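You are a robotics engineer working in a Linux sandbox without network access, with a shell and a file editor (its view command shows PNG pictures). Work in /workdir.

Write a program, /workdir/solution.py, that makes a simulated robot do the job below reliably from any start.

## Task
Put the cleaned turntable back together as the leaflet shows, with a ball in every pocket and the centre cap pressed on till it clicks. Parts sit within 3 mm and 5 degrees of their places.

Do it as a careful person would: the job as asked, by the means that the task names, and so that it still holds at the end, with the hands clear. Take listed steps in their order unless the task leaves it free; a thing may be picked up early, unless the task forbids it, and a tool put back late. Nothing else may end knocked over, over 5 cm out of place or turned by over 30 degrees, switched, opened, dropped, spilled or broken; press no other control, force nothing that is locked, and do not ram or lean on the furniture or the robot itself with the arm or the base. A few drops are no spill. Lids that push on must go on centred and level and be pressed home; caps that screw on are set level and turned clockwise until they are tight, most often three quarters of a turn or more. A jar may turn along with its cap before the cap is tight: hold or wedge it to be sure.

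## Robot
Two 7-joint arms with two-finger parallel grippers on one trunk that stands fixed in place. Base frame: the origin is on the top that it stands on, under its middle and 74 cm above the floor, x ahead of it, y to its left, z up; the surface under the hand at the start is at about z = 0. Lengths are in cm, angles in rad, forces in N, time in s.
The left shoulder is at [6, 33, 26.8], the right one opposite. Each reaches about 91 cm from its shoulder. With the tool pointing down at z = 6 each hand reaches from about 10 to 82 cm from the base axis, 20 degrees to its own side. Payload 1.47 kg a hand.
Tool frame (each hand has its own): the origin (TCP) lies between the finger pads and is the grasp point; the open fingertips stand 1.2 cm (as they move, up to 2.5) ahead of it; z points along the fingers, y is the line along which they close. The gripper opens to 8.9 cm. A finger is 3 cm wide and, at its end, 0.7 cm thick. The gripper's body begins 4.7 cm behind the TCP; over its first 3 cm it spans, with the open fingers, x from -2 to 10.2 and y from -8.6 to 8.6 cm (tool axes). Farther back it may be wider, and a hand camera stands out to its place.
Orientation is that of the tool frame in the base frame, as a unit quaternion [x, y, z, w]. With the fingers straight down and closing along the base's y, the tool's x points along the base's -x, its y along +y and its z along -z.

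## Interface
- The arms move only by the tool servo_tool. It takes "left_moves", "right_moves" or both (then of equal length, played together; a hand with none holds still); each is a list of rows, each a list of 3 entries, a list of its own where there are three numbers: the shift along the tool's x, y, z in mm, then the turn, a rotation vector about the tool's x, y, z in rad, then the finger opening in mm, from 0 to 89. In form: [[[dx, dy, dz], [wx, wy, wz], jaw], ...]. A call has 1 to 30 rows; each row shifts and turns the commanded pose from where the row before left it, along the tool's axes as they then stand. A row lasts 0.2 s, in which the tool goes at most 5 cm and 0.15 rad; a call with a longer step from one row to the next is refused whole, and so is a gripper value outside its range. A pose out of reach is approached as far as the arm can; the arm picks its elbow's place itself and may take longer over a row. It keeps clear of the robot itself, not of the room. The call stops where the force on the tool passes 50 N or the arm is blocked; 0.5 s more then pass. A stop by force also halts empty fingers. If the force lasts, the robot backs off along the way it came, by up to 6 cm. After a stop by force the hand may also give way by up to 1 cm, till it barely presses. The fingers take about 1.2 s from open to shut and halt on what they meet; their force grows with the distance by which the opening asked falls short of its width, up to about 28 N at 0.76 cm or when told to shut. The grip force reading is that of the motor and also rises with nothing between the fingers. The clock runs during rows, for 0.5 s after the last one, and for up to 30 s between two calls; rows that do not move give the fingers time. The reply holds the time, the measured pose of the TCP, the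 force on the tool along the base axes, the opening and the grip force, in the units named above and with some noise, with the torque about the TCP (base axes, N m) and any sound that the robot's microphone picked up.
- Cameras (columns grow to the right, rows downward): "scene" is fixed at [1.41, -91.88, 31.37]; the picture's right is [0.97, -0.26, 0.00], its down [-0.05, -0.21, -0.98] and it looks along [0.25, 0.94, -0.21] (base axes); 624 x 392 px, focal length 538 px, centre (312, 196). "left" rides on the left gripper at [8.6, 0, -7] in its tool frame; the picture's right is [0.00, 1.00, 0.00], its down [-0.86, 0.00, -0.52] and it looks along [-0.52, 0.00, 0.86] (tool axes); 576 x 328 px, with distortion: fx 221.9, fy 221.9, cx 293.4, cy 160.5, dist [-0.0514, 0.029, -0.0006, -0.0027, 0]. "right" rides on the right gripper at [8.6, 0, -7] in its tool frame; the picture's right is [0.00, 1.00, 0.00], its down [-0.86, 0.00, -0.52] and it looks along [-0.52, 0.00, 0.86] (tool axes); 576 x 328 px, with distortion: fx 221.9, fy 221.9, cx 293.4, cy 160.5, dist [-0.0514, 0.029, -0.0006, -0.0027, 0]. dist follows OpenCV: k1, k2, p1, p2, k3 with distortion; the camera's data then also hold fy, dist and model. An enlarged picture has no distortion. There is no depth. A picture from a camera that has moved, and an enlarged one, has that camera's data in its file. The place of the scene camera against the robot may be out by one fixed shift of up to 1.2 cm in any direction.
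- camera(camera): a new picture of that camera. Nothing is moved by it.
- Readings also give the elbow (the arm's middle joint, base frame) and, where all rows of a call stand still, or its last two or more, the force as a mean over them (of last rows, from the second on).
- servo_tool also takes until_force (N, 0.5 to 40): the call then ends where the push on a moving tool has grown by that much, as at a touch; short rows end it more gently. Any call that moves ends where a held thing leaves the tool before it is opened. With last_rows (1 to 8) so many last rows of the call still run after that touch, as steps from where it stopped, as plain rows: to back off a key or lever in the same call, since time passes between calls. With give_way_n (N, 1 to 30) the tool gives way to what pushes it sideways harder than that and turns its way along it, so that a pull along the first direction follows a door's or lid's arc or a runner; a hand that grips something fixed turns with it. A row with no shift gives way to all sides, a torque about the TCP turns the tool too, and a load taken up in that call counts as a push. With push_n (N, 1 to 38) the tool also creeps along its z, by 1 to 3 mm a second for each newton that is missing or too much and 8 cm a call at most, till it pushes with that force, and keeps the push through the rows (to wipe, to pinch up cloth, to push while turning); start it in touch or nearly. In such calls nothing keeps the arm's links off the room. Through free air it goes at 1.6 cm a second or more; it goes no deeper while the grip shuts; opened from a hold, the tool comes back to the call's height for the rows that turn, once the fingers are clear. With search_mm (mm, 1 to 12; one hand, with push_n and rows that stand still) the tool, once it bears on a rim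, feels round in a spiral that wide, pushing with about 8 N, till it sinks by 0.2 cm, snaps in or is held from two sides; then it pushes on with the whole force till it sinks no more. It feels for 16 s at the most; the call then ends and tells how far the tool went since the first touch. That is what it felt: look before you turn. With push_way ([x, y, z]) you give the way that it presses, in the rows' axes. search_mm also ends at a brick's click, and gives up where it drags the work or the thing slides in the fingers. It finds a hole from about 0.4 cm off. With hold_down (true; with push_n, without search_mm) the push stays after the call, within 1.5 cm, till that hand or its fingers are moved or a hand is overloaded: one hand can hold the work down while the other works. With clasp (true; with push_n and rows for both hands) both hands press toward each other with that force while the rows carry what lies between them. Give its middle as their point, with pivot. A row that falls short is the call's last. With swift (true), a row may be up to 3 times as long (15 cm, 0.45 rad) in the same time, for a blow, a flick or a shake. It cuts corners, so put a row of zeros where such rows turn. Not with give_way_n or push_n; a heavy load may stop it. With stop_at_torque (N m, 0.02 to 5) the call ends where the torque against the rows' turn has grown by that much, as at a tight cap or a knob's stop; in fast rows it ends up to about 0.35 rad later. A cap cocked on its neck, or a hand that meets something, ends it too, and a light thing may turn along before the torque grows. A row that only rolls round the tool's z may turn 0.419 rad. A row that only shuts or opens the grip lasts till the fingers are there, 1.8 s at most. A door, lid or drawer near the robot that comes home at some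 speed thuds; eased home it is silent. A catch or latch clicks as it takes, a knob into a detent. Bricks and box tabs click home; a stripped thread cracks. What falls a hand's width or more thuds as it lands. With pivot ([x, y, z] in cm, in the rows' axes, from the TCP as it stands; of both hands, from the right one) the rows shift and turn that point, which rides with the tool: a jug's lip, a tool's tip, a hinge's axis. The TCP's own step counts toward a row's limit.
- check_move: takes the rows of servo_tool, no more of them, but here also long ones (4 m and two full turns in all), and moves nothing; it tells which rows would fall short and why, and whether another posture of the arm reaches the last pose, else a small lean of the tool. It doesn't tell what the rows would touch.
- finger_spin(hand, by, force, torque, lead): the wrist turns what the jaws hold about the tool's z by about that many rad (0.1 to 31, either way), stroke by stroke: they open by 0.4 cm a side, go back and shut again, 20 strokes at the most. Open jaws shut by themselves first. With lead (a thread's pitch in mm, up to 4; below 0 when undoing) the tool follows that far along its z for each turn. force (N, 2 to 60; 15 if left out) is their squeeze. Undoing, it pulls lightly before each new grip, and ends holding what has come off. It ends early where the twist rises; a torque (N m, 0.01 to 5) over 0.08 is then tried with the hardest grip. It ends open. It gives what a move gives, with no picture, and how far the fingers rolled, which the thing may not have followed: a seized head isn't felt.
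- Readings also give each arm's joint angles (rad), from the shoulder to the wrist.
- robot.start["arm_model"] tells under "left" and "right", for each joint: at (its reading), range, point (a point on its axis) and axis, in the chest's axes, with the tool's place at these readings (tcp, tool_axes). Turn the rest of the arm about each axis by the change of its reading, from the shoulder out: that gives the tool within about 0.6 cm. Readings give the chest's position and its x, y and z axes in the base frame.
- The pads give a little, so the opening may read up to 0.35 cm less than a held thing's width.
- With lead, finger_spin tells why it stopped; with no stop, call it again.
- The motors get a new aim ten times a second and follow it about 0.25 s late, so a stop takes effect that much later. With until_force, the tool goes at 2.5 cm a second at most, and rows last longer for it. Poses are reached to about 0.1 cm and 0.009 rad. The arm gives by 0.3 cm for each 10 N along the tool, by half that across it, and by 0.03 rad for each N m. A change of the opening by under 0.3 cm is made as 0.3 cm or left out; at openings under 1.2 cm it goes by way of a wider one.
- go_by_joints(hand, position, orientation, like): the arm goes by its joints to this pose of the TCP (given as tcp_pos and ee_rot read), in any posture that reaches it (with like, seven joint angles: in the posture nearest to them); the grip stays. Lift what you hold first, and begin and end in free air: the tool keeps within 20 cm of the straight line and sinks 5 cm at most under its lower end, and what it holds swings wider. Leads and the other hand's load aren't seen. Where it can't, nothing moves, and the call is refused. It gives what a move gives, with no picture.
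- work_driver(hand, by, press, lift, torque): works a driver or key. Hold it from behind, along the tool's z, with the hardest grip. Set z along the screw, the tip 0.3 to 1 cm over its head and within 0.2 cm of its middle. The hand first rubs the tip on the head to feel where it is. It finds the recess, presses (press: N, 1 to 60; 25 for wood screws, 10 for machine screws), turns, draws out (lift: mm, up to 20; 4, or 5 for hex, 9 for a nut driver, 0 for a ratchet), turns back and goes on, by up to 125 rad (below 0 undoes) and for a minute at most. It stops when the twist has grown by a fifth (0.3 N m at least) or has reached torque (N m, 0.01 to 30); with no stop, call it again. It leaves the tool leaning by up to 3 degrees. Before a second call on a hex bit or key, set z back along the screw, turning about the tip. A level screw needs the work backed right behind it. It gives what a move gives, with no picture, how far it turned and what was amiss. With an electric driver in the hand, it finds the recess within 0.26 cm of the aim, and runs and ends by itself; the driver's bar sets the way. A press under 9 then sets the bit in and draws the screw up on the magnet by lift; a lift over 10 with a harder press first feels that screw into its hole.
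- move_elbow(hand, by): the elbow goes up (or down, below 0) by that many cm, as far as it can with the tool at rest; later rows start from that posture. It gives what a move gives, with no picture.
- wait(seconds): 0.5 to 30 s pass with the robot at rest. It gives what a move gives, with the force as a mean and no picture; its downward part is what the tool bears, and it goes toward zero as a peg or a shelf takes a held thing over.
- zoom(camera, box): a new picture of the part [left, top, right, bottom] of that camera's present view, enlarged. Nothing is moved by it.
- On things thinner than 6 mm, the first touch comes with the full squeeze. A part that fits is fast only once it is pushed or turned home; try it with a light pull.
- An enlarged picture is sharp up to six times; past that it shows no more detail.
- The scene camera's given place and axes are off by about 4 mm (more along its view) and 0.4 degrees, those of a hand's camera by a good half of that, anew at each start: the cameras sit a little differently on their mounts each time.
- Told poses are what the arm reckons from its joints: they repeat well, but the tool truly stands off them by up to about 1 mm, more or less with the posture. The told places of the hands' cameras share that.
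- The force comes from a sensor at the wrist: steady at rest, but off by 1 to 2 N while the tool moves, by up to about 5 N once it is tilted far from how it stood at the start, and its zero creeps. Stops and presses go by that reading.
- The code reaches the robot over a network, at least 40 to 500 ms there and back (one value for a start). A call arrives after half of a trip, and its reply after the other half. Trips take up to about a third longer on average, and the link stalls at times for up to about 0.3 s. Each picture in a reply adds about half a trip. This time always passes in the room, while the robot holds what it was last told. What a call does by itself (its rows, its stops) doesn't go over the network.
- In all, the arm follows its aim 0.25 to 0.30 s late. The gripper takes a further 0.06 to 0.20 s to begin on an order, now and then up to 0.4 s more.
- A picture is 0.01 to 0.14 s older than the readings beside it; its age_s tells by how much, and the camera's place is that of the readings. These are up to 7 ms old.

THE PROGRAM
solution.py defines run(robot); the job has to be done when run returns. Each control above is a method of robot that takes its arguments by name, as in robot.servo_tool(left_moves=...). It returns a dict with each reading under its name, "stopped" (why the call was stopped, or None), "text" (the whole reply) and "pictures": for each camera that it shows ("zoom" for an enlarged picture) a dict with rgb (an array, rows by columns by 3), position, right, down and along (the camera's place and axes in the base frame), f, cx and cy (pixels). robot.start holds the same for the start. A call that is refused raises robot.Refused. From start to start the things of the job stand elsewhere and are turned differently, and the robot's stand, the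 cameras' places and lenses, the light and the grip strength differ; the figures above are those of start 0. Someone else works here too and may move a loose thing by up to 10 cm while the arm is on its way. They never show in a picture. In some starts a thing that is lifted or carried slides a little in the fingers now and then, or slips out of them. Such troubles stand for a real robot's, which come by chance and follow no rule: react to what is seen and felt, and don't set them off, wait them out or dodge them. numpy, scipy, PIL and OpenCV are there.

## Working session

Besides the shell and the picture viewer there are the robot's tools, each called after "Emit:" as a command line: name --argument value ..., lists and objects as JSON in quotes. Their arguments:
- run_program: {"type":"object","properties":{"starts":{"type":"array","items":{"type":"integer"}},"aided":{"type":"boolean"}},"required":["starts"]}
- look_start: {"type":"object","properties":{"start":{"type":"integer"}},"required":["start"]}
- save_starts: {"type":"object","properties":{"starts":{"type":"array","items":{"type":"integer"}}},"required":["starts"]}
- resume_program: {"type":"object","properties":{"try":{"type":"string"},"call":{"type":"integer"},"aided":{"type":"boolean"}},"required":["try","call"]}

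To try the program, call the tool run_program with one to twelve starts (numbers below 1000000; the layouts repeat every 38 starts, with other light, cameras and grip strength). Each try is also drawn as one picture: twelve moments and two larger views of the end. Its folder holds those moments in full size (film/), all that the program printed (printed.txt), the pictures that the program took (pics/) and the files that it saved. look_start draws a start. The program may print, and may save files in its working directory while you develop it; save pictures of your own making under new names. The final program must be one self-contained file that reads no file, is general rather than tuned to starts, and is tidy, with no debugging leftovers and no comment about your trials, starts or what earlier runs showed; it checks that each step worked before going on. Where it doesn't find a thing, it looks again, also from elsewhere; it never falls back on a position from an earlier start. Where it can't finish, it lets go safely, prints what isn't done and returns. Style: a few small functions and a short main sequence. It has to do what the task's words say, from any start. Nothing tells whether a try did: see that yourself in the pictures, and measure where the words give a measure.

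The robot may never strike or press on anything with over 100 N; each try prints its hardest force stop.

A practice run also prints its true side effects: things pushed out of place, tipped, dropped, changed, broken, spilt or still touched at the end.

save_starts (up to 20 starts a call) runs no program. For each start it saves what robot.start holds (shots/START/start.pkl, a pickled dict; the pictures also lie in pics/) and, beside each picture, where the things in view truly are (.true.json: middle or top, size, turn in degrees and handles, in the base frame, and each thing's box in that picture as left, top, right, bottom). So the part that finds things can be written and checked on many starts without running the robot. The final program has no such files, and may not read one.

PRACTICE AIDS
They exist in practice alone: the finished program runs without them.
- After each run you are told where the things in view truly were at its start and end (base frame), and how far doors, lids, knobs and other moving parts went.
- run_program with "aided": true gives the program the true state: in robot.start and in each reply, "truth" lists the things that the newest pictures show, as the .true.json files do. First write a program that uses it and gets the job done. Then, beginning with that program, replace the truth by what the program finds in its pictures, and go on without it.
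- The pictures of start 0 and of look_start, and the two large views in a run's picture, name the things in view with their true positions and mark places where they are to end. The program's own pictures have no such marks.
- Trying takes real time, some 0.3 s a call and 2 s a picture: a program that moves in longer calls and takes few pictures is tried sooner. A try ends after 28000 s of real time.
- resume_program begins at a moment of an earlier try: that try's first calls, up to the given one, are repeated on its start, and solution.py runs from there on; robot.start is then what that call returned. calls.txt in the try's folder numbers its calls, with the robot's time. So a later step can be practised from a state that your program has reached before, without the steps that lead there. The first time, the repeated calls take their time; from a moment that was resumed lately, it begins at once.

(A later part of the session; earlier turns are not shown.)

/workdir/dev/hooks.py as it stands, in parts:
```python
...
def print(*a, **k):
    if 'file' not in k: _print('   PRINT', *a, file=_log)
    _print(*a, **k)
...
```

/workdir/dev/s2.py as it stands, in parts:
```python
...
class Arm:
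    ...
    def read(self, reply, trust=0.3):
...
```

Emit:
run_program --starts '[2,7,14,17,19,22,28,33]' --aided true

```text
start 2: the program ran to its end; ended at 650 s after 307 calls; force stops 0; side effects: none; picture: runs/026_start2/film.png
truly, at the start (base frame, cm): brass bush middle [40.1, 19.2, 1.9], turned -141.0 degrees; ball cage middle [19.6, -20.7, 0.7], turned 179.0 degrees; steel ball middle [52.8, -26.1, 0.8], turned -116.0 degrees; steel ball middle [41.5, 1.1, 0.8], turned -93.0 degrees; steel ball middle [59.3, -16.5, 0.8], turned 28.0 degrees; steel ball middle [41.5, -26.8, 0.8], turned 66.0 degrees; steel ball middle [10.8, 6.6, 0.8], turned -133.0 degrees; steel ball middle [38.8, 6.6, 0.8], turned 22.0 degrees; steel ball middle [45.8, -15.8, 0.8], turned 6.0 degrees; steel ball middle [58.3, -20.4, 0.8], turned 160.0 degrees; top race middle [37.0, 27.8, 0.9], turned -95.0 degrees; turntable platter middle [32.6, 49.4, 1.5], turned 16.0 degrees; centre cap middle [27.6, -9.4, 0.6], turned 85.0 degrees; turntable foot middle [28.6, 12.0, 5.3], turned -90.0 degrees; leaflet middle [57.4, 12.2, 13.3], turned -88.0 degrees; ball holder middle [37.1, -13.5, 0.7], turned -90.0 degrees
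truly, at the end (base frame, cm): brass bush middle [28.6, 12.0, 7.9], turned -162.0 degrees; ball cage middle [28.6, 12.0, 6.7], turned -148.0 degrees; steel ball middle [30.8, 8.5, 6.8], turned -20.0 degrees; steel ball middle [26.4, 15.6, 6.8], turned -78.0 degrees; steel ball middle [32.6, 11.1, 6.8], turned 47.0 degrees; steel ball middle [27.6, 8.0, 6.8], turned 73.0 degrees; top race middle [28.6, 12.0, 8.5], turned -129.0 degrees; turntable platter middle [28.6, 12.0, 9.4], turned 15.0 degrees; centre cap middle [28.6, 12.0, 10.4], turned 100.0 degrees; chocolate brownie middle [25.6, -65.0, 1.1], turned -96.0 degrees; heart topper middle [31.8, 78.3, 5.4], turned -90.0 degrees; cake candle middle [26.6, 78.3, 5.0], turned -90.0 degrees; sugar rose middle [21.4, 78.3, 2.7], turned -90.0 degrees; cake candle middle [31.8, 83.5, 5.0], turned -90.0 degrees; cake candle middle [26.6, 83.5, 5.0], turned -90.0 degrees; sugar rose middle [21.4, 83.5, 2.7], turned -90.0 degrees
The turntable is together, and its cap has clicked.

start 7: the program ran to its end; ended at 604 s after 363 calls; force stops 0; side effects: none; picture: runs/026_start7/film.png
truly, at the start (base frame, cm): brass bush middle [50.6, -21.1, 1.9], turned -135.0 degrees; ball cage middle [18.7, -21.2, 0.7], turned -73.0 degrees; steel ball middle [18.8, 4.7, 0.8], turned 114.0 degrees; steel ball middle [47.5, 12.3, 0.8], turned 10.0 degrees; steel ball middle [45.5, 0.1, 0.8], turned 59.0 degrees; steel ball middle [41.1, -4.3, 0.8], turned 134.0 degrees; steel ball middle [35.8, -4.4, 0.8], turned -43.0 degrees; steel ball middle [50.3, 16.3, 0.8], turned 69.0 degrees; steel ball middle [47.5, -4.0, 0.8], turned 70.0 degrees; steel ball middle [47.6, 8.1, 0.8], turned -108.0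 degrees; top race middle [40.4, 24.9, 0.9], turned -74.0 degrees; turntable platter middle [41.8, 50.3, 1.5], turned -142.0 degrees; centre cap middle [21.9, 18.3, 0.6], turned -46.0 degrees; ball holder middle [42.1, -18.5, 0.7], turned -90.0 degrees; turntable foot middle [33.6, 7.0, 5.3], turned -90.0 degrees; leaflet middle [63.1, 5.8, 13.3], turned -90.0 degrees
truly, at the end (base frame, cm): ball cage middle [33.7, 7.1, 6.7], turned -62.0 degrees; steel ball middle [29.7, 8.2, 6.8], turned 149.0 degrees; steel ball middle [34.8, 11.1, 6.8], turned 36.0 degrees; steel ball middle [32.6, 3.1, 6.8], turned -5.0 degrees; steel ball middle [31.7, 10.8, 6.8], turned 178.0 degrees; steel ball middle [37.4, 9.1, 6.8], turned -141.0 degrees; top race middle [33.6, 7.0, 8.5], turned -103.0 degrees; turntable platter middle [33.6, 7.0, 9.4], turned 132.0 degrees; centre cap middle [33.6, 7.0, 10.4], turned -59.0 degrees; heart topper middle [36.8, 73.3, 5.4], turned -90.0 degrees; cake candle middle [31.6, 73.3, 5.0], turned -90.0 degrees; sugar rose middle [26.4, 73.3, 2.7], turned -90.0 degrees; chocolate brownie middle [30.6, -70.0, 1.1], turned -96.0 degrees; cake candle middle [31.6, 78.5, 5.0], turned -90.0 degrees; cake candle middle [36.8, 78.5, 5.0], turned -90.0 degrees; sugar rose middle [26.4, 78.5, 2.7], turned -90.0 degrees
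The turntable is together, and its cap has clicked.

start 14: the program ran to its end; ended at 559 s after 290 calls; force stops 0; side effects: none; picture: runs/026_start14/film.png
truly, at the start (base frame, cm): ball cage middle [23.9, -21.1, 0.7], turned 1.0 degrees; steel ball middle [32.9, -20.8, 0.8], turned -119.0 degrees; steel ball middle [45.5, -12.9, 0.8], turned 167.0 degrees; steel ball middle [31.1, -34.0, 0.8], turned -105.0 degrees; steel ball middle [44.6, -43.2, 0.8], turned 176.0 degrees; steel ball middle [22.3, -12.0, 0.8], turned 74.0 degrees; steel ball middle [46.2, -5.3, 0.8], turned -146.0 degrees; steel ball middle [52.4, -26.8, 0.8], turned 15.0 degrees; steel ball middle [50.5, -10.0, 0.8], turned -120.0 degrees; top race middle [37.3, 13.5, 0.9], turned -96.0 degrees; turntable platter middle [46.5, 35.5, 1.5], turned 105.0 degrees; centre cap middle [15.0, 0.9, 0.6], turned -113.0 degrees; leaflet middle [63.5, -3.0, 13.3], turned -90.0 degrees; turntable foot middle [33.6, -3.0, 5.3], turned -90.0 degrees; ball holder middle [42.1, -28.5, 0.7], turned -90.0 degrees
truly, at the end (base frame, cm): ball cage middle [33.7, -3.0, 6.7], turned 21.0 degrees; steel ball middle [32.1, -6.8, 6.8], turned -49.0 degrees; steel ball middle [35.2, -6.9, 6.8], turned -170.0 degrees; top race middle [33.7, -3.0, 8.5], turned -105.0 degrees; turntable platter middle [33.7, -3.0, 9.4], turned 105.0 degrees; centre cap middle [33.6, -3.0, 10.4], turned -157.0 degrees; heart topper middle [36.8, 63.3, 5.4], turned -90.0 degrees; cake candle middle [31.6, 63.3, 5.0], turned -90.0 degrees; sugar rose middle [26.4, 63.3, 2.7], turned -90.0 degrees; cake candle middle [31.6, 68.5, 5.0], turned -90.0 degrees; cake candle middle [36.8, 68.5, 5.0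], turned -90.0 degrees; sugar rose middle [26.4, 68.5, 2.7], turned -90.0 degrees; cake candle middle [36.8, 73.7, 5.0], turned -90.0 degrees; decoration block middle [31.6, 68.5, 1.5], turned -90.0 degrees; sugar rose middle [31.6, 73.7, 2.7], turned -90.0 degrees; ball holder middle [42.1, -28.5, 0.7], turned -90.0 degrees
The turntable is together, and its cap has clicked.

start 17: the program ran to its end; ended at 799 s after 484 calls; force stops 0; side effects: none; picture: runs/026_start17/film.png
truly, at the start (base frame, cm): brass bush middle [49.7, 3.9, 1.9], turned -26.0 degrees; ball cage middle [27.8, -4.9, 0.7], turned -62.0 degrees; steel ball middle [24.9, -15.3, 0.8], turned -23.0 degrees; steel ball middle [50.5, -6.5, 0.8], turned -156.0 degrees; steel ball middle [50.8, -2.4, 0.8], turned -111.0 degrees; steel ball middle [8.2, 0.1, 0.8], turned -91.0 degrees; steel ball middle [18.9, 22.2, 0.8], turned 144.0 degrees; steel ball middle [21.2, -16.4, 0.8], turned -92.0 degrees; steel ball middle [38.7, -24.3, 0.8], turned 141.0 degrees; steel ball middle [47.7, 18.1, 0.8], turned -6.0 degrees; top race middle [46.1, 33.9, 0.9], turned -99.0 degrees; turntable platter middle [18.7, 54.1, 1.5], turned -53.0 degrees; centre cap middle [30.5, 29.9, 0.6], turned 84.0 degrees; ball holder middle [42.1, -8.5, 0.7], turned -90.0 degrees; turntable foot middle [33.6, 17.0, 5.3], turned -90.0 degrees; leaflet middle [63.5, 17.0, 13.3], turned -90.0 degrees
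truly, at the end (base frame, cm): brass bush middle [33.6, 17.0, 7.9], turned -8.0 degrees; ball cage middle [33.7, 17.0, 6.7], turned -32.0 degrees; steel ball middle [29.6, 16.0, 6.8], turned -54.0 degrees; steel ball middle [34.5, 12.9, 6.8], turned -55.0 degrees; steel ball middle [37.2, 14.8, 6.8], turned -132.0 degrees; steel ball middle [32.7, 21.0, 6.8], turned -122.0 degrees; steel ball middle [30.0, 19.2, 6.8], turned -49.0 degrees; steel ball middle [31.3, 13.4, 6.8], turned 171.0 degrees; steel ball middle [36.0, 20.6, 6.8], turned 10.0 degrees; top race middle [33.7, 17.1, 8.5], turned -131.0 degrees; turntable platter middle [33.6, 17.0, 9.4], turned -50.0 degrees; centre cap middle [33.6, 17.0, 10.4], turned 56.0 degrees; chocolate brownie middle [30.6, -60.0, 1.1], turned -96.0 degrees; heart topper middle [36.8, 83.3, 5.4], turned -90.0 degrees; cake candle middle [31.6, 83.3, 5.0], turned -90.0 degrees; sugar rose middle [26.4, 83.3, 2.7], turned -90.0 degrees
Once more, as the fingers do not get down round the ball.
The turntable is together, and its cap has clicked.

start 19: the program ran to its end; ended at 702 s after 301 calls; force stops 0; side effects: none; picture: runs/026_start19/film.png
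truly, at the start (base frame, cm): brass bush middle [26.7, 21.4, 1.9], turned -145.0 degrees; ball cage middle [24.2, -28.0, 0.7], turned 118.0 degrees; steel ball middle [43.9, -3.1, 0.8], turned -68.0 degrees; steel ball middle [47.8, 10.3, 0.8], turned -134.0 degrees; steel ball middle [53.7, -26.1, 0.8], turned -16.0 degrees; steel ball middle [21.2, 2.8, 0.8], turned -177.0 degrees; steel ball middle [49.4, -4.2, 0.8], turned 96.0 degrees; steel ball middle [8.5, 0.8, 0.8], turned -115.0 degrees; steel ball middle [45.1, 5.8, 0.8], turned 15.0 degrees; steel ball middle [50.1, -25.6, 0.8], turned -40.0 degrees; top race middle [36.0, 23.9, 0.9], turned -102.0 degrees; turntable platter middle [42.2, 45.4, 1.5], turned -84.0 degrees; centre cap middle [21.2, 19.9, 0.6], turned -71.0 degrees; ball holder middle [42.1, -18.5, 0.7], turned -90.0 degrees; turntable foot middle [33.6, 7.0, 5.3], turned -90.0 degrees; leaflet middle [63.0, 8.8, 13.3], turned -89.0 degrees
truly, at the end (base frame, cm): brass bush middle [33.6, 7.0, 7.9], turned -160.0 degrees; ball cage middle [33.7, 7.0, 6.7], turned 150.0 degrees; steel ball middle [35.8, 10.6, 6.8], turned -107.0 degrees; steel ball middle [32.6, 11.1, 6.8], turned 116.0 degrees; steel ball middle [30.0, 9.2, 6.8], turned -157.0 degrees; steel ball middle [37.7, 8.1, 6.8], turned 48.0 degrees; top race middle [33.7, 7.0, 8.5], turned -128.0 degrees; turntable platter middle [33.7, 7.0, 9.4], turned -141.0 degrees; centre cap middle [33.6, 7.0, 10.4], turned -86.0 degrees; heart topper middle [36.8, 73.3, 5.4], turned -90.0 degrees; cake candle middle [31.6, 73.3, 5.0], turned -90.0 degrees; sugar rose middle [26.4, 73.3, 2.7], turned -90.0 degrees; chocolate brownie middle [30.6, -70.0, 1.1], turned -96.0 degrees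; cake candle middle [31.6, 78.5, 5.0], turned -90.0 degrees; cake candle middle [36.8, 78.5, 5.0], turned -90.0 degrees; sugar rose middle [26.4, 78.5, 2.7], turned -90.0 degrees
The turntable is together, and its cap has clicked.

start 22: the program ran to its end; ended at 704 s after 389 calls; force stops 0; side effects: none; picture: runs/026_start22/film.png
truly, at the start (base frame, cm): brass bush middle [49.7, -32.7, 1.9], turned -25.0 degrees; ball cage middle [13.9, -45.3, 0.7], turned 10.0 degrees; steel ball middle [53.0, -51.8, 0.8], turned 160.0 degrees; steel ball middle [37.2, -64.7, 0.8], turned 96.0 degrees; steel ball middle [44.7, -35.7, 0.8], turned 46.0 degrees; steel ball middle [18.6, -32.6, 0.8], turned -178.0 degrees; steel ball middle [24.3, -40.5, 0.8], turned -56.0 degrees; steel ball middle [28.5, -45.9, 0.8], turned -85.0 degrees; steel ball middle [50.2, -19.8, 0.8], turned 120.0 degrees; steel ball middle [53.5, -61.3, 0.8], turned -61.0 degrees; top race middle [44.5, -8.2, 0.9], turned -91.0 degrees; turntable platter middle [23.1, 7.5, 1.5], turned -66.0 degrees; centre cap middle [20.1, -18.2, 0.6], turned -88.0 degrees; turntable foot middle [33.6, -23.0, 5.3], turned -90.0 degrees; leaflet middle [62.9, -23.7, 13.3], turned -90.0 degrees
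truly, at the end (base frame, cm): top race middle [33.7, -23.0, 8.5], turned -107.0 degrees; turntable platter middle [33.6, -23.0, 9.4], turned -44.0 degrees; centre cap middle [33.6, -23.0, 10.4], turned -87.0 degrees; cake candle middle [31.6, 48.5, 5.0], turned -90.0 degrees; heart topper middle [36.8, 43.3, 5.4], turned -90.0 degrees; cake candle middle [36.8, 53.7, 5.0], turned -90.0 degrees; cake candle middle [36.8, 48.5, 5.0], turned -90.0 degrees; cake candle middle [31.6, 43.3, 5.0], turned -90.0 degrees; sugar rose middle [31.6, 53.7, 2.7], turned -90.0 degrees; sugar rose middle [26.4, 48.5, 2.7], turned -90.0 degrees; sugar rose middle [26.4, 43.3, 2.7], turned -90.0 degrees; decoration block middle [31.6, 48.5, 1.5], turned -90.0 degrees; ball holder middle [42.1, -48.5, 0.7], turned -90.0 degrees; turntable foot middle [33.6, -23.0, 5.3], turned -90.0 degrees
Once more, as the ball is not where it was seen.
The turntable is together, and its cap has clicked.

start 28: the program ran to its end; ended at 1427 s after 913 calls; force stops 0; side effects: none; picture: runs/026_start28/film.png
truly, at the start (base frame, cm): brass bush middle [23.3, 3.4, 1.9], turned -41.0 degrees; ball cage middle [18.5, -7.3, 0.7], turned -77.0 degrees; steel ball middle [10.8, 14.5, 0.8], turned 60.0 degrees; steel ball middle [36.6, 13.4, 0.8], turned -83.0 degrees; steel ball middle [18.6, -24.1, 0.8], turned -39.0 degrees; steel ball middle [34.9, 7.5, 0.8], turned 137.0 degrees; steel ball middle [19.6, -17.2, 0.8], turned 148.0 degrees; steel ball middle [28.4, 4.4, 0.8], turned 149.0 degrees; steel ball middle [34.7, 2.3, 0.8], turned 119.0 degrees; steel ball middle [26.9, -20.6, 0.8], turned -106.0 degrees; top race middle [27.2, 33.5, 0.9], turned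 -98.0 degrees; turntable platter middle [23.4, 57.5, 1.5], turned -84.0 degrees; centre cap middle [2.8, 12.1, 0.6], turned -33.0 degrees; leaflet middle [51.6, 11.7, 13.3], turned -89.0 degrees; turntable foot middle [23.6, 17.0, 5.3], turned -90.0 degrees; ball holder middle [32.1, -8.5, 0.7], turned -90.0 degrees
truly, at the end (base frame, cm): ball cage middle [23.6, 17.1, 6.7], turned -73.0 degrees; steel ball middle [24.7, 13.1, 6.8], turned -158.0 degrees; top race middle [23.6, 17.0, 8.5], turned -150.0 degrees; turntable platter middle [23.6, 17.0, 9.4], turned -172.0 degrees; centre cap middle [23.6, 17.0, 10.4], turned -99.0 degrees; chocolate brownie middle [20.6, -60.0, 1.1], turned -96.0 degrees; sugar rose middle [16.4, 83.3, 2.7], turned -90.0 degrees
Once more, as the fingers do not get down round the ball.
Once more, as there is no way for a hand to get where it is needed.
Once more, as there is no way for a hand to get where it is needed.
Once more, as there is no way for a hand to get where it is needed.
Once more, as there is no way for a hand to get where it is needed.
The turntable is together, and its cap has clicked.

start 33: the program ran to its end; ended at 631 s after 379 calls; force stops 0; side effects: none; picture: runs/026_start33/film.png
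truly, at the start (base frame, cm): brass bush middle [33.7, 1.0, 1.9], turned 119.0 degrees; ball cage middle [20.9, -8.2, 0.7], turned 137.0 degrees; steel ball middle [53.0, -5.9, 0.8], turned -111.0 degrees; steel ball middle [61.1, -5.1, 0.8], turned 132.0 degrees; steel ball middle [28.5, 2.7, 0.8], turned 89.0 degrees; steel ball middle [43.6, 7.0, 0.8], turned 73.0 degrees; steel ball middle [48.9, 6.6, 0.8], turned -28.0 degrees; steel ball middle [44.2, 1.7, 0.8], turned -145.0 degrees; steel ball middle [44.1, 12.5, 0.8], turned 10.0 degrees; steel ball middle [38.5, -25.4, 0.8], turned -68.0 degrees; top race middle [35.6, 32.1, 0.9], turned -84.0 degrees; turntable platter middle [34.7, 58.8, 1.5], turned 19.0 degrees; centre cap middle [14.7, 22.2, 0.6], turned -31.0 degrees; turntable foot middle [33.6, 17.0, 5.3], turned -90.0 degrees; leaflet middle [62.8, 20.7, 13.3], turned -89.0 degrees; ball holder middle [41.6, -10.8, 0.7], turned -91.0 degrees
truly, at the end (base frame, cm): brass bush middle [33.6, 17.1, 7.9], turned 140.0 degrees; ball cage middle [33.6, 17.0, 6.7], turned 178.0 degrees; steel ball middle [36.8, 19.9, 6.8], turned 119.0 degrees; steel ball middle [36.5, 14.0, 6.8], turned 77.0 degrees; steel ball middle [30.5, 14.1, 6.8], turned -164.0 degrees; steel ball middle [33.5, 12.9, 6.8], turned -142.0 degrees; steel ball middle [37.8, 16.8, 6.8], turned 36.0 degrees; top race middle [33.6, 17.1, 8.5], turned -112.0 degrees; turntable platter middle [33.6, 17.0, 9.4], turned -40.0 degrees; centre cap middle [33.6, 17.0, 10.4], turned -6.0 degrees; chocolate brownie middle [30.6, -60.0, 1.1], turned -96.0 degrees; heart topper middle [36.8, 83.3, 5.4], turned -90.0 degrees; cake candle middle [31.6, 83.3, 5.0], turned -90.0 degrees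; sugar rose middle [26.4, 83.3, 2.7], turned -90.0 degrees; cake candle middle [31.6, 88.5, 5.0], turned -90.0 degrees
The turntable is together, and its cap has clicked.
```

```bash
cd /workdir/dev && cat > sumlog.py <<'EOF'
import sys,glob,re,numpy as np
for d in sorted(sum((glob.glob(f'/workdir/runs/{a}*/log.txt') for a in sys.argv[1:]),[]), key=lambda d:(d.split('/')[3][:3],int(d.split('start')[1].split('/')[0]))):
    Ls=open(d).read().split('\n'); out=[]; press={}
    for i,l in enumerate(Ls):
        m=re.match(r'\s+HELD (.*) true-est in tool axes \[(.*)\] tilt (\d+)',l)
        if m:
            v=np.array(m[2].split(),float)
            if abs(v).max()>0.35 and m[1]!='platter' or (m[1]!='ball' and int(m[3])>2): out.append(f'SLID {m[1]} {v} t{m[3]}')
            if m[1]=='platter': out.append(f'pl{v.round(1)}')
        if 'leant' in l: out.append(f"{l.split()[0]}:"+re.search(r"'(the [^']*leant[^']*)'",l)[1])
        if 'left the tool' in l or 'passed its limit' in l or 'blocked' in l or 'thud' in l: out.append(l.split()[0]+':'+l[l.index('stopped') if 'stopped' in l else -30:][:70])
        if 'PRINT Once' in l or 'PRINT Stopped' in l or 'Error' in l: out.append(f"L{i+1}:"+l.strip()[19:60])
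        if 'MISS' in l: out.append(f'L{i+1}:MISS '+l.split()[1])
        if 'push<slide_on' in l: out.append('search@'+re.search(r'\[.*?, .*?, (.*?)\]',l)[1]+('' if 'sank' in l else '!'))
        m=re.search(r'F \[.*?, .*?, (.*?)\].*push<press_home',l)
        if m:
            if 'push<' not in Ls[i-1]: k=len(press); press[k]=[]
            press[k].append(float(m[1]))
    n=sum(' check ' in l for l in Ls)
    print(d.split('/')[3], Ls[-2][:24], f'chk{n}', 'press',[(len(p),round(max(p))) for p in press.values()], '|', '; '.join(out))
EOF
python3 sumlog.py 026
```

```text
026_start2 END 650.2 calls 307 pics chk8 press [(7, 33), (1, 8), (1, 8), (3, 20)] | search@10.51; 95:stopped in row 3 (left hand): the held thing left the tool ; pl[-0.1 -0.2  0.7]
026_start7 END 604.1 calls 363 pics chk69 press [(5, 21), (1, 8), (1, 8), (2, 14)] | 143:stopped in row 3 (right hand): the held thing left the tool ; pl[-0.2 -0.2  0.6]
026_start14 END 558.5 calls 290 pics chk3 press [(4, 21), (1, 8), (1, 8), (3, 21)] | 85:stopped in row 3 (left hand): the held thing left the tool ; pl[-0.  -0.1  0.9]
026_start17 END 799.1 calls 484 pics chk141 press [(3, 25), (1, 6), (1, 8), (3, 19)] | 82:stopped in row 2 (left hand): the held thing left the tool ; L267: the fingers do not get down round the ba; pl[ 0.1 -0.2  0.9]
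026_start19 END 701.5 calls 301 pics chk7 press [(6, 32), (1, 8), (1, 8), (2, 14)] | 88:stopped in row 2 (left hand): the held thing left the tool ; pl[-0.3 -0.2  0.7]
026_start22 END 703.9 calls 389 pics chk55 press [(4, 22), (1, 9), (1, 7), (3, 22)] | search@10.53; 85:stopped in row 1 (right hand): the held thing left the tool ; L251:MISS ball; L252: the ball is not where it was seen.; SLID top race [-0.1  -0.03  0.44] t0; pl[-0.2 -0.2  0.9]; search@13.4!
026_start28 END 1426.6 calls 913 pic chk418 press [(5, 20), (1, 8), (1, 8), (3, 21)] | search@10.57; 87:stopped in row 2 (right hand): the held thing left the tool ; L235: the fingers do not get down round the ba; L361: there is no way for a hand to get where ; search@10.65!; pl[-0.2 -0.3  0.8]; L520: there is no way for a hand to get where ; L713: there is no way for a hand to get where ; search@13.43; L913: there is no way for a hand to get where 
026_start33 END 630.5 calls 379 pics chk78 press [(6, 20), (1, 8), (1, 7), (3, 18)] | search@10.32; 86:stopped in row 3 (left hand): the held thing left the tool ; pl[ 0.1 -0.2  0.8]
```

```bash
cd /workdir/runs; f() { grep -v "check \|zoom" | sed 's/<[a-z_<]*//' | cut -c1-${W:-210}; }; sed -n '88,104p' 026_start14/log.txt | f; echo; grep -B8 -A1 "search\|push<slide_on" 026_start22/log.txt | tail -12 | f; echo; sed -n '228,235p;255,262p' 026_start28/log.txt | f; grep -B4 -A1 "push<slide_on" 026_start28/log.txt | sed -n '8,14p' | f; echo;  sed -n '262,267p' 026_start17/log.txt | f; sed -n '249,252p' 026_start22/log.txt | f
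```

```text
   SEE foot [33.64 -2.89  0.  ] off [-0.01  0.03] dr=0.005 q=1.00 s=0.66 TRUE d=[-0.04 -0.11] z=0.0 tilt=0 z0 0.0
73 t=154.6 l [33.64, -2.99, 15.02] F [0.0, 0.5, 0.2] w 2.73 g 28.1 slide_on  
74 t=159.3 l [33.59, -2.97, 11.37] F [-0.2, 0.5, 0.8] w 2.73 g 27.6 feel stopped in row 21 (left hand): TOUCH 
75 t=160.4 l [33.6, -2.97, 11.37] F [0.1, 0.1, 0.4] w 3.65 g 0.1 set_jaw  
76 t=161.4 l [33.59, -3.0, 12.91] F [0.3, -0.1, 0.1] w 3.65 g 0.0 shift  
78 t=163.7 l [33.56, -2.94, 15.39] F [0.1, 0.1, 0.3] w 3.92 g 0.1 go  
79 t=164.6 l [33.56, -2.94, 15.39] F [0.2, 0.1, 0.3] w 3.92 g 0.2 set_jaw  
80 t=168.5 l [33.64, -2.9, 11.22] F [-0.1, 0.4, 1.1] w 3.92 g 0.1 feel stopped in row 16 (left hand): TOUCH 
81 t=173.7 l [33.63, -2.92, 11.17] F [-0.9, 1.7, 8.2] w 3.92 g 0.6 push  
82 t=179.5 l [33.65, -2.88, 9.89] F [-2.1, 2.7, 13.5] w 4.55 g 6.4 push  
83 t=184.9 l [33.64, -2.92, 9.79] F [-1.0, 1.8, 13.9] w 3.68 g 1.5 push  
84 t=190.1 l [33.69, -2.9, 8.91] F [-0.1, 0.8, 20.6] w 3.77 g 2.4 push  
85 t=191.1 l [33.34, -2.55, 9.33] F [0.6, 0.3, 0.2] w 3.65 g 0.0 shift stopped in row 3 (left hand): the held thing left the tool 
87 t=193.6 l [31.19, 0.32, 17.97] F [0.0, 0.3, 0.2] w 6.99 g 0.2 go  
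   SEE cage [33.69 -2.89  6.  ] off [0.04 0.  ] dr=0.025 q=1.00 s=0.65 TRUE d=[-0.09 -0.11] z=6.0 tilt=0 z0 6.0

58 t=147.6 r [33.82, -23.14, 10.53] F [0.5, -0.3, 0.0] w 2.68 g 0.1 set_jaw  
--
368 t=643.7 r [18.07, -9.17, 2.95] F [0.7, -0.6, 0.3] w 2.72 g 27.6 set_jaw  
369 t=644.8 r [18.1, -9.14, 4.49] F [0.4, -0.3, 0.6] w 2.72 g 27.7 go  
371 t=649.0 r [29.81, -24.45, 15.72] F [0.8, -0.3, -0.1] w 2.72 g 28.4 go  
   HELD centre cap true-est in tool axes [-0.01 -0.    0.02] tilt 0 lean -0.0
   SEE platter [ 33.72 -23.16   7.9 ] off [-0.03 -0.15] dr=-0.082 q=0.96 s=0.61 TRUE d=[-0.12  0.06] z=7.9 tilt=0 z0 7.9
373 t=650.8 r [33.62, -23.21, 14.93] F [0.7, -0.2, 0.2] w 2.72 g 27.6 slide_on  
374 t=653.7 r [33.62, -23.2, 13.72] F [0.4, -0.2, 0.1] w 2.72 g 28.1 feel stopped in row 11 (right hand): TOUCH 
375 t=671.2 r [33.38, -23.05, 13.4] F [0.3, -0.1, 10.3] w 2.72 g 27.8 push  {'the right tool went since the first touch': [-0.25, 0.11, -0.01]}
376 t=672.6 r [33.38, -23.08, 13.41] F [0.8, -0.4, -0.1] w 3.59 g 0.0 set_jaw  

214 t=472.8 l [11.17, 15.01, 13.02] F [-0.1, -0.1, 0.1] w 3.12 g 0.0 go  
215 t=474.4 l [11.17, 15.04, 8.83] F [-0.1, 0.3, 0.1] w 3.12 g 0.1 go  
   SEE ball [10.75 14.5   0.  ] off [-0.25 -0.5 ] dr=-0.012 q=0.85 s=0.70 TRUE d=[0.05 0.  ] z=0.0 tilt=0 z0 0.0
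217 t=476.3 l [11.14, 14.88, 8.73] F [-0.1, 0.0, 0.3] w 3.12 g 0.0 pick  
218 t=477.5 l [11.14, 14.88, 8.73] F [0.0, 0.0, 0.2] w 3.12 g 0.0 feel  
   PRINT Once more, as the fingers do not get down round the ball.
238 camera right pic 52 survey
   SURVEY [23.5  17.25  0.  ] [('platter', (23.5, 57.5)), ('race', (27.25, 33.5)), ('cap', (3.0, 12.25)), ('ball', (18.75, -23.5)), ('ball', (11.0, 15.0))]
   TRUTH [('ball(10.8, 14.5, 0.8)', 0), ('ball(18.6, -24.1, 0.8)', 0), ('ball(19.6, 15.8, 6.8)', 20), ('ball(21.8, 13.3, 6.8)', 0), ('ball(25.1, 13.1, 6.8)', 3), ('ball(25.3, 20.9, 6.8)', 2), ('ball(27.3, 15.2,
240 t=550.2 r [26.07, 14.29, 18.15] F [-0.2, 0.6, 0.3] w 6.96 g 0.0 go  
   SEE cage [23.68 17.15  6.  ] off [ 0.18 -0.1 ] dr=0.028 q=1.00 s=0.70 TRUE d=[-0.08 -0.15] z=6.0 tilt=0 z0 6.0
   POCKETS oo..oooo
   HELD top race true-est in tool axes [-0.07  0.03 -0.05] tilt 0 lean -0.2
   SEE cage [23.54 17.22  6.  ] off [-0.06  0.03] dr=-0.005 q=1.00 s=0.50 TRUE d=[ 0.06 -0.12] z=6.0 tilt=0 z0 6.0
397 t=785.4 l [23.38, 17.37, 15.15] F [-0.1, -0.6, -2.0] w 2.76 g 27.7 slide_on  
398 t=789.6 l [23.35, 17.44, 12.97] F [-0.6, -0.7, -2.1] w 2.76 g 28.2 feel stopped in row 16 (left hand): TOUCH 
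399 t=809.4 l [23.39, 17.35, 10.65] F [-2.0, -9.0, 4.3] w 2.68 g 28.3 push  {'the left tool went since the first touch': [-0.04, 0.05, -0.11]}
400 t=811.2 l [23.37, 17.36, 10.66] F [0.0, -0.3, 0.4] w 3.55 g 0.0 set_jaw  
--

247 t=438.3 l [19.4, 21.74, 8.81] F [-0.4, 0.2, 0.3] w 2.92 g 0.0 go  
   SEE ball [18.99 22.24  0.  ] off [-0.26  0.49] dr=-0.007 q=0.76 s=0.59 TRUE d=[-0.09 -0.04] z=0.0 tilt=0 z0 0.0
249 t=439.6 l [19.13, 22.25, 7.83] F [-0.9, 0.2, 0.3] w 2.92 g 0.0 pick  
250 t=442.6 l [19.27, 22.09, 3.99] F [-0.5, 0.0, 0.4] w 2.92 g 0.0 feel  
   PRINT Once more, as the fingers do not get down round the ball.
234 t=397.3 r [19.13, -33.03, 9.07] F [0.6, -0.2, 0.5] w 3.15 g 0.1 go  
   MISS ball [ 18.73 -32.7    0.  ] off [-0.27  0.3 ] dr=0.042 q=0.37 s=0.61 TRUE d=[-0.13  0.1 ] z=0.0 tilt=0 z0 0.0
   PRINT Once more, as the ball is not where it was seen.
```

```bash
cd /workdir/dev; ls; wc -l s1.py s2.py s3.py hooks.py; cat s1.py
```

```text
ed.py
hooks.py
k1.py
k2.py
k3.py
k4.py
ld.py
mk.sh
mkres.py
p1.py
p2.py
quick.py
res.py
s1.py
s1_old.py
s1_v2.py
s2.py
s2_old.py
s2_v2.py
s3.py
s3_old.py
s3_v2.py
sumlog.py
t1.py
t2.py
t3.py
t4.py
t5.py
t6.py
x.py
x1.py
x2.py
y.py
  292 s1.py
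  317 s2.py
  438 s3.py
   95 hooks.py
 1142 total
"""Puts the turntable together: bush, cage, balls, top race, platter and centre cap.

Lengths are in cm in the base frame. Every part is round, so the hand cameras find it by its
rims; a spot is the middle of a part's underside.
"""
import contextlib
import itertools
import warnings
from collections import namedtuple

import cv2
import numpy as np
from scipy import ndimage
from scipy.optimize import least_squares
from scipy.spatial.transform import Rotation

UP = np.array([0.0, 0.0, 1.0])
FLIP = np.diag([1.0, -1.0, -1.0])
TWISTS = np.linspace(-2.6, 2.6, 21)  # the turns of the wrist that are tried

# Colours, as weights on the logarithms of red, green and blue.
LIGHT = np.float32([1, 1, 1]) / 3
RED = np.float32([1, -1, 0])
YELLOW = np.float32([0.5, 0.5, -1])

# A rim has more of its colour inside than outside. Its outline lies at the height `far` on the
# side away from the camera and at the height `near` on the side toward it.
Rim = namedtuple("Rim", "radius far near colour")


class Part:
    """rims: what it is known by; grip and tip: the opening and the fingertips' height that it is taken with;
    face: the height of the face that it is pressed on; seat: where it stands when mounted."""

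    def __init__(self, name, radius, height, rims, grip=0.0, tip=0.0, face=0.0, seat=0.0):
        self.name, self.radius, self.height, self.rims = name, radius, height, rims
        self.grip, self.tip, self.face, self.seat = grip, tip, face, seat


FOOT = Part("foot", 7.5, 6.0, [Rim(5.6, 6.0, 6.0, RED + LIGHT / 2)])
BUSH = Part("bush", 0.95, 3.8, [Rim(0.63, 3.68, 3.68, -LIGHT), Rim(0.93, 3.76, 3.76, LIGHT + YELLOW)],
            grip=1.9, tip=2.0, seat=6.0)
CAGE = Part("cage", 5.65, 1.5, [Rim(5.62, 0.35, 0.35, LIGHT), Rim(5.65, 0.35, 0.0, YELLOW)],
            grip=2.8, tip=0.6, face=0.4, seat=6.0)
BALL = Part("ball", 0.8, 1.6, [Rim(0.68, 1.05, 1.05, LIGHT)], grip=1.6, tip=0.3, seat=6.0)
RACE = Part("top race", 5.4, 1.8, [Rim(5.4, 0.3, 0.3, LIGHT), Rim(0.97, 1.72, 1.72, -LIGHT)],
            grip=2.8, tip=0.55, face=0.3, seat=7.6)
PLATTER = Part("platter", 10.0, 3.0, [Rim(10.0, 2.95, 2.95, LIGHT), Rim(1.45, 2.92, 2.92, -LIGHT)],
               grip=1.0, face=3.0, seat=7.9)
CAP = Part("centre cap", 1.4, 1.1, [Rim(1.4, 1.0, 0.0, RED)], grip=2.8, tip=0.5, face=1.1, seat=9.8)
SPINDLE = Part("spindle", 0.6, 10.6, [Rim(0.6, 10.45, 10.45, -YELLOW)])
ORDER = BUSH, CAGE, BALL, RACE, PLATTER, CAP
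POCKETS, POCKET_CIRCLE = 8, 4.2
# Heights of a part's underside: where it is surely on its guide, and how far it is led.
WAY_DOWN = {BUSH: (6.3, 6.0), CAGE: (9.68, 6.0), RACE: (9.68, 7.6), PLATTER: (9.1, 7.9), CAP: (10.7, 10.55)}


class Trouble(Exception):
    """A step that could not be done."""


# ---------------------------------------------------------------------------------- geometry

def turned(rotvec):
    return cv2.Rodrigues(np.asarray(rotvec, float))[0]


def turn_of(matrix):
    return Rotation.from_matrix(matrix).as_rotvec()


def spokes(count, phase=0.0):
    """Level unit vectors, evenly spread."""
    angle = phase + np.arange(count) * 2 * np.pi / count
    return np.column_stack([np.cos(angle), np.sin(angle), 0 * angle])


def apart(a, b):
    """Level distance between points."""
    return np.linalg.norm((np.asarray(a) - b)[..., :2], axis=-1)


def mesh(low, high, step):
    """A level grid of points; x grows with the row and y with the column."""
    x, y = np.meshgrid(*[np.arange(a, b, step) for a, b in zip(low[:2], high[:2])], indexing="ij")
    return np.dstack([x, y, 0 * x])


def facing(yaw, tilt=0.0, roll=0.0):
    """Fingers down with the camera toward yaw; tilt leans the wrist that way, roll to its side."""
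    return Rotation.from_euler("ZYX", [yaw, tilt, roll]).as_matrix() @ FLIP


def tip_reach(width):
    """How far the fingertips stand ahead of the TCP at this opening."""
    return np.sqrt(30.25 - (width / 2 - 0.9) ** 2) - 3


def filled(box, step):
    """Points that fill a box, given as its three ranges."""
    return np.array(list(itertools.product(*[np.linspace(a, b, int(abs(b - a) / step) + 2) for a, b in box])))


def finger_boxes(width):
    """Boxes round the fingers and their links, in the tool frame."""
    half, tip = width / 2, tip_reach(width)
    return [((-1.5, 1.5), (side * half, side * (half + out)), (tip - back, tip - front))
            for side in (-1, 1) for out, front, back in ((0.7, 0, 1), (1.3, 1, 4), (3, 4, 6), (5.4, 6, 9))]


def hand_points(width):
    """Points that fill the fingers, the gripper's body, the camera and the wrist, in the tool frame."""
    solid = [((-2.5, 2.5), (-5.5, 5.5), (-8, -4.7)), ((0, 10.2), (-2, 2), (-10, -6.3)),
             ((-5.5, 5.5), (-5.5, 5.5), (-32, -8))]
    return np.vstack([filled(box, 1.2) for box in finger_boxes(width)] + [filled(box, 2.5) for box in solid])


def part_points(part):
    """Points that outline a part, from its spot."""
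    return np.vstack([spokes(24) * part.radius * share + UP * height
                      for share in (0.3, 0.65, 1) for height in (0, part.height)])


# ---------------------------------------------------------------------------------- pictures

class View:
    """One picture of a hand camera; fix is the camera's shift and turn on its mount."""

    def __init__(self, picture, fix):
        self.told = picture["position"], np.column_stack([picture["right"], picture["down"], picture["along"]])
        self.focal, self.middle = picture["f"], [picture["cx"], picture["cy"]]
        self.lens = picture.get("dist", np.zeros(5))
        self.image = np.log(picture["rgb"].astype(np.float32) + 8)
        self.correct(fix)

    def correct(self, fix):
        origin, axes = self.told
        self.origin, self.axes = origin + axes @ fix[:3], axes @ turned(fix[3:])

    def blank(self, points):
        """Leaves out what a body with these corners covers."""
        outline = cv2.convexHull(self.pixels(points).astype(np.int32))
        cv2.fillConvexPoly(self.image, outline, (np.nan,) * 3)

    def pixels(self, points):
        local = (points - self.origin) @ self.axes
        flat = np.clip(local[..., :2] / np.maximum(local[..., 2:], 0.01), -3, 3)
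        square = (flat ** 2).sum(-1, keepdims=True)
        k1, k2, p1, p2 = self.lens[:4]
        skew = np.array([p2, p1])
        flat = flat * (1 + k1 * square + k2 * square ** 2 + 2 * (flat @ skew)[..., None]) + square * skew
        return flat * self.focal + self.middle

    def sample(self, image, points, blur=0.0):
        """Values of an image of this view at a 2-d array of points, blurred by so many cm."""
        if blur:
            distance = np.linalg.norm(points.mean((0, 1)) - self.origin)
            image = cv2.GaussianBlur(image, (0, 0), blur * self.focal / distance)
        where = (self.pixels(points) - 0.5).astype(np.float32)
        return cv2.remap(image, where, None, cv2.INTER_LINEAR, borderValue=(np.nan,) * 4)


def rim_votes(view, grid, rim):
    """For each grid point, how well the picture's edges run round it, and how much of that is seen."""
    step = grid[1, 0, 0] - grid[0, 0, 0]
    plan = view.sample(view.image @ rim.colour, grid + UP * (rim.far + rim.near) / 2, step / 3)
    slope = np.array(np.gradient(plan))
    slope /= np.hypot(*slope) + 0.06
    size = int(rim.radius / step) + 2
    offset = np.mgrid[-size:size + 1, -size:size + 1]
    length = np.hypot(*offset) + 1e-6
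    band = np.maximum(0, 1 - abs(length - rim.radius / step))
    band /= band.sum()

    def total(values, kernel):
        return cv2.filter2D(np.nan_to_num(values), -1, kernel, borderType=cv2.BORDER_CONSTANT)

    inward = -sum(total(part, band * way / length) for part, way in zip(slope, offset))
    return inward, total(np.isfinite(slope[0]).astype(np.float32), band)


def glint_votes(view, grid, rim):
    """For each grid point, how far it outshines all that lies round it, and whether that is seen."""
    step = grid[1, 0, 0] - grid[0, 0, 0]
    plan = view.sample(view.image @ rim.colour, grid + UP * rim.far, 0.25)
    size = int(1.8 / step)
    length = np.hypot(*np.mgrid[-size:size + 1, -size:size + 1]) * step
    seen = ndimage.minimum_filter(np.isfinite(plan), 2 * size + 1)
    plan = np.nan_to_num(plan)
    lead = plan - cv2.dilate(plan, np.uint8((length > 1.2) & (length < 1.8)))
    return ndimage.maximum_filter(np.clip(2 * lead, 0, 1), 3) * seen, seen


def likeness(views, rims, grid, vote=rim_votes):
    """For each grid point, how much the views agree that these rims stand there (up to 1)."""
    rays = [view.origin - grid for view in views]
    weights = [(ray[..., 2] / np.linalg.norm(ray, axis=-1)) ** 4 for ray in rays]
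    scores = []
    for rim in rims:
        votes, seen = sum(w * np.array(vote(view, grid, rim)) for view, w in zip(views, weights))
        scores.append(votes / (seen + 0.1))
    return np.min(scores, axis=0)


def trace(view, rim, spot, reach):
    """Points of the sharpest edge within reach of where the rim is expected."""
    way = spokes(120)
    height = np.where(way @ (view.origin - spot) > 0, rim.near, rim.far)
    ring = spot + way * rim.radius + height[:, None] * UP
    across = np.linspace(-reach, reach, 41)
    profile = view.sample(view.image @ rim.colour, ring[:, None] + way[:, None] * across[:, None], reach / 16)
    seen = np.isfinite(profile).all(1)
    fall = np.maximum(-np.gradient(profile[seen], axis=1), 1e-6)
    weight = fall ** 2 * (abs(across - across[fall.argmax(1), None]) < reach / 4)
    shift = weight @ across / weight.sum(1)
    return ring[seen] + way[seen] * shift[:, None], way[seen], shift


def fit_rim(view, rim, spot):
    """Returns the spot that fits the rim best, the rim's seeming radius and the share that fits."""
    for reach in np.array([4, 2, 1.2]) * (0.06 + rim.radius / 80):
        _, way, shift = trace(view, rim, spot, reach)
        if len(shift) < 25:
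            return spot, rim.radius, 0.0
        terms = np.column_stack([way[:, :2], np.ones(len(way))])
        fit = least_squares(lambda x: terms @ x - shift, np.zeros(3), loss="cauchy", f_scale=reach / 8)
        spot, rim = spot + [*fit.x[:2], 0], rim._replace(radius=rim.radius + fit.x[2])
    return spot, rim.radius, np.mean(abs(fit.fun) < reach / 3)


def recognise(view, rims, guess, slack):
    """The spot of these rims within slack of the guess and at its height, or None if there is none."""
    rim = rims[0]
    span = rim.radius + slack + 0.8
    grid = mesh(guess - span, guess + span, min(0.25, rim.radius / 5)) + UP * guess[2]
    score = likeness([view], rims, grid) * (apart(grid, guess) <= slack)
    spot, radius, share = fit_rim(view, rim, grid[np.unravel_index(score.argmax(), score.shape)])
    right_size = abs(radius - rim.radius) < 0.12 + rim.radius / 20
    return spot if score.max() > 0.25 and share > 0.4 and right_size else None


def has_ball(view, pocket):
    """A ball mirrors the room, while the floor of an empty pocket is plain."""
    points = pocket + UP * 0.2 + spokes(40) * np.linspace(0.1, 0.5, 6)[:, None, None]
    return np.std(view.sample(view.image, points, 0.03) - view.sample(view.image, points, 0.06)) > 0.0225


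def mount_error(views, spots):
    """The shift and turn of a camera on its mount that make its views of the foot agree."""
    rim = FOOT.rims[0]
    rays = [(trace(view, rim, spot, 0.15)[0] - view.origin) @ view.axes for view, spot in zip(views, spots)]

    def misfit(x):
        errors = [x[:3] / 0.3, x[3:6] / 0.005]
        for view, local in zip(views, rays):
            origin, ray = view.origin + view.axes @ x[:3], local @ (view.axes @ turned(x[3:6])).T
            hits = origin + ray * (rim.far - origin[2]) / ray[:, 2:]
            errors.append((apart(hits, [*x[6:], 0]) - rim.radius) / 0.1)
        return np.concatenate(errors)

    return least_squares(misfit, [0] * 6 + list(spots[0][:2]), loss="soft_l1", f_scale=0.5).x[:6]


def bulk(views, grid):
    """How high things may stand on each grid point, as the table is not seen past them."""
    middle = grid[30:110, 40:-40]
    hidden, heights = np.ones(grid.shape[:2], bool), np.zeros(grid.shape[:2])
    tables = []
    for view in views:
        tone = cv2.blur(view.image, (3, 3)) - np.nanmedian(view.sample(view.image, middle), axis=(0, 1))
        light = tone @ LIGHT
        table = (light < 0.45) & (abs(tone - light[..., None]).max(2) < 0.16)
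        patches, _ = ndimage.label(ndimage.binary_opening(table, np.ones((5, 5))))
        wide = np.bincount(patches.ravel()) > patches.size / 25
        tables.append(np.float32(wide[patches] & (patches > 0)))
    for level in np.arange(0.5, 27, 1.5):
        for view, table in zip(views, tables):
            hidden &= ~(view.sample(table, grid + UP * level) > 0.9)
        heights[hidden] = level + 1.5
    return heights


def as_wedges(heights, step):
    """Fills each patch of a height map out to a block whose front leans back like a leaflet."""
    wedges = np.zeros_like(heights)
    patches, _ = ndimage.label(heights > 0)
    for number, box in enumerate(ndimage.find_objects(patches), 1):
        patch = patches[box] == number
        depth = np.maximum.accumulate(patch).cumsum(0) * step
        wedge = np.minimum((depth > 0) * 1.5 + depth * 1.4, np.median(heights[box][patch]))
        wedges[box] = np.maximum(wedges[box], wedge)
    return wedges
```

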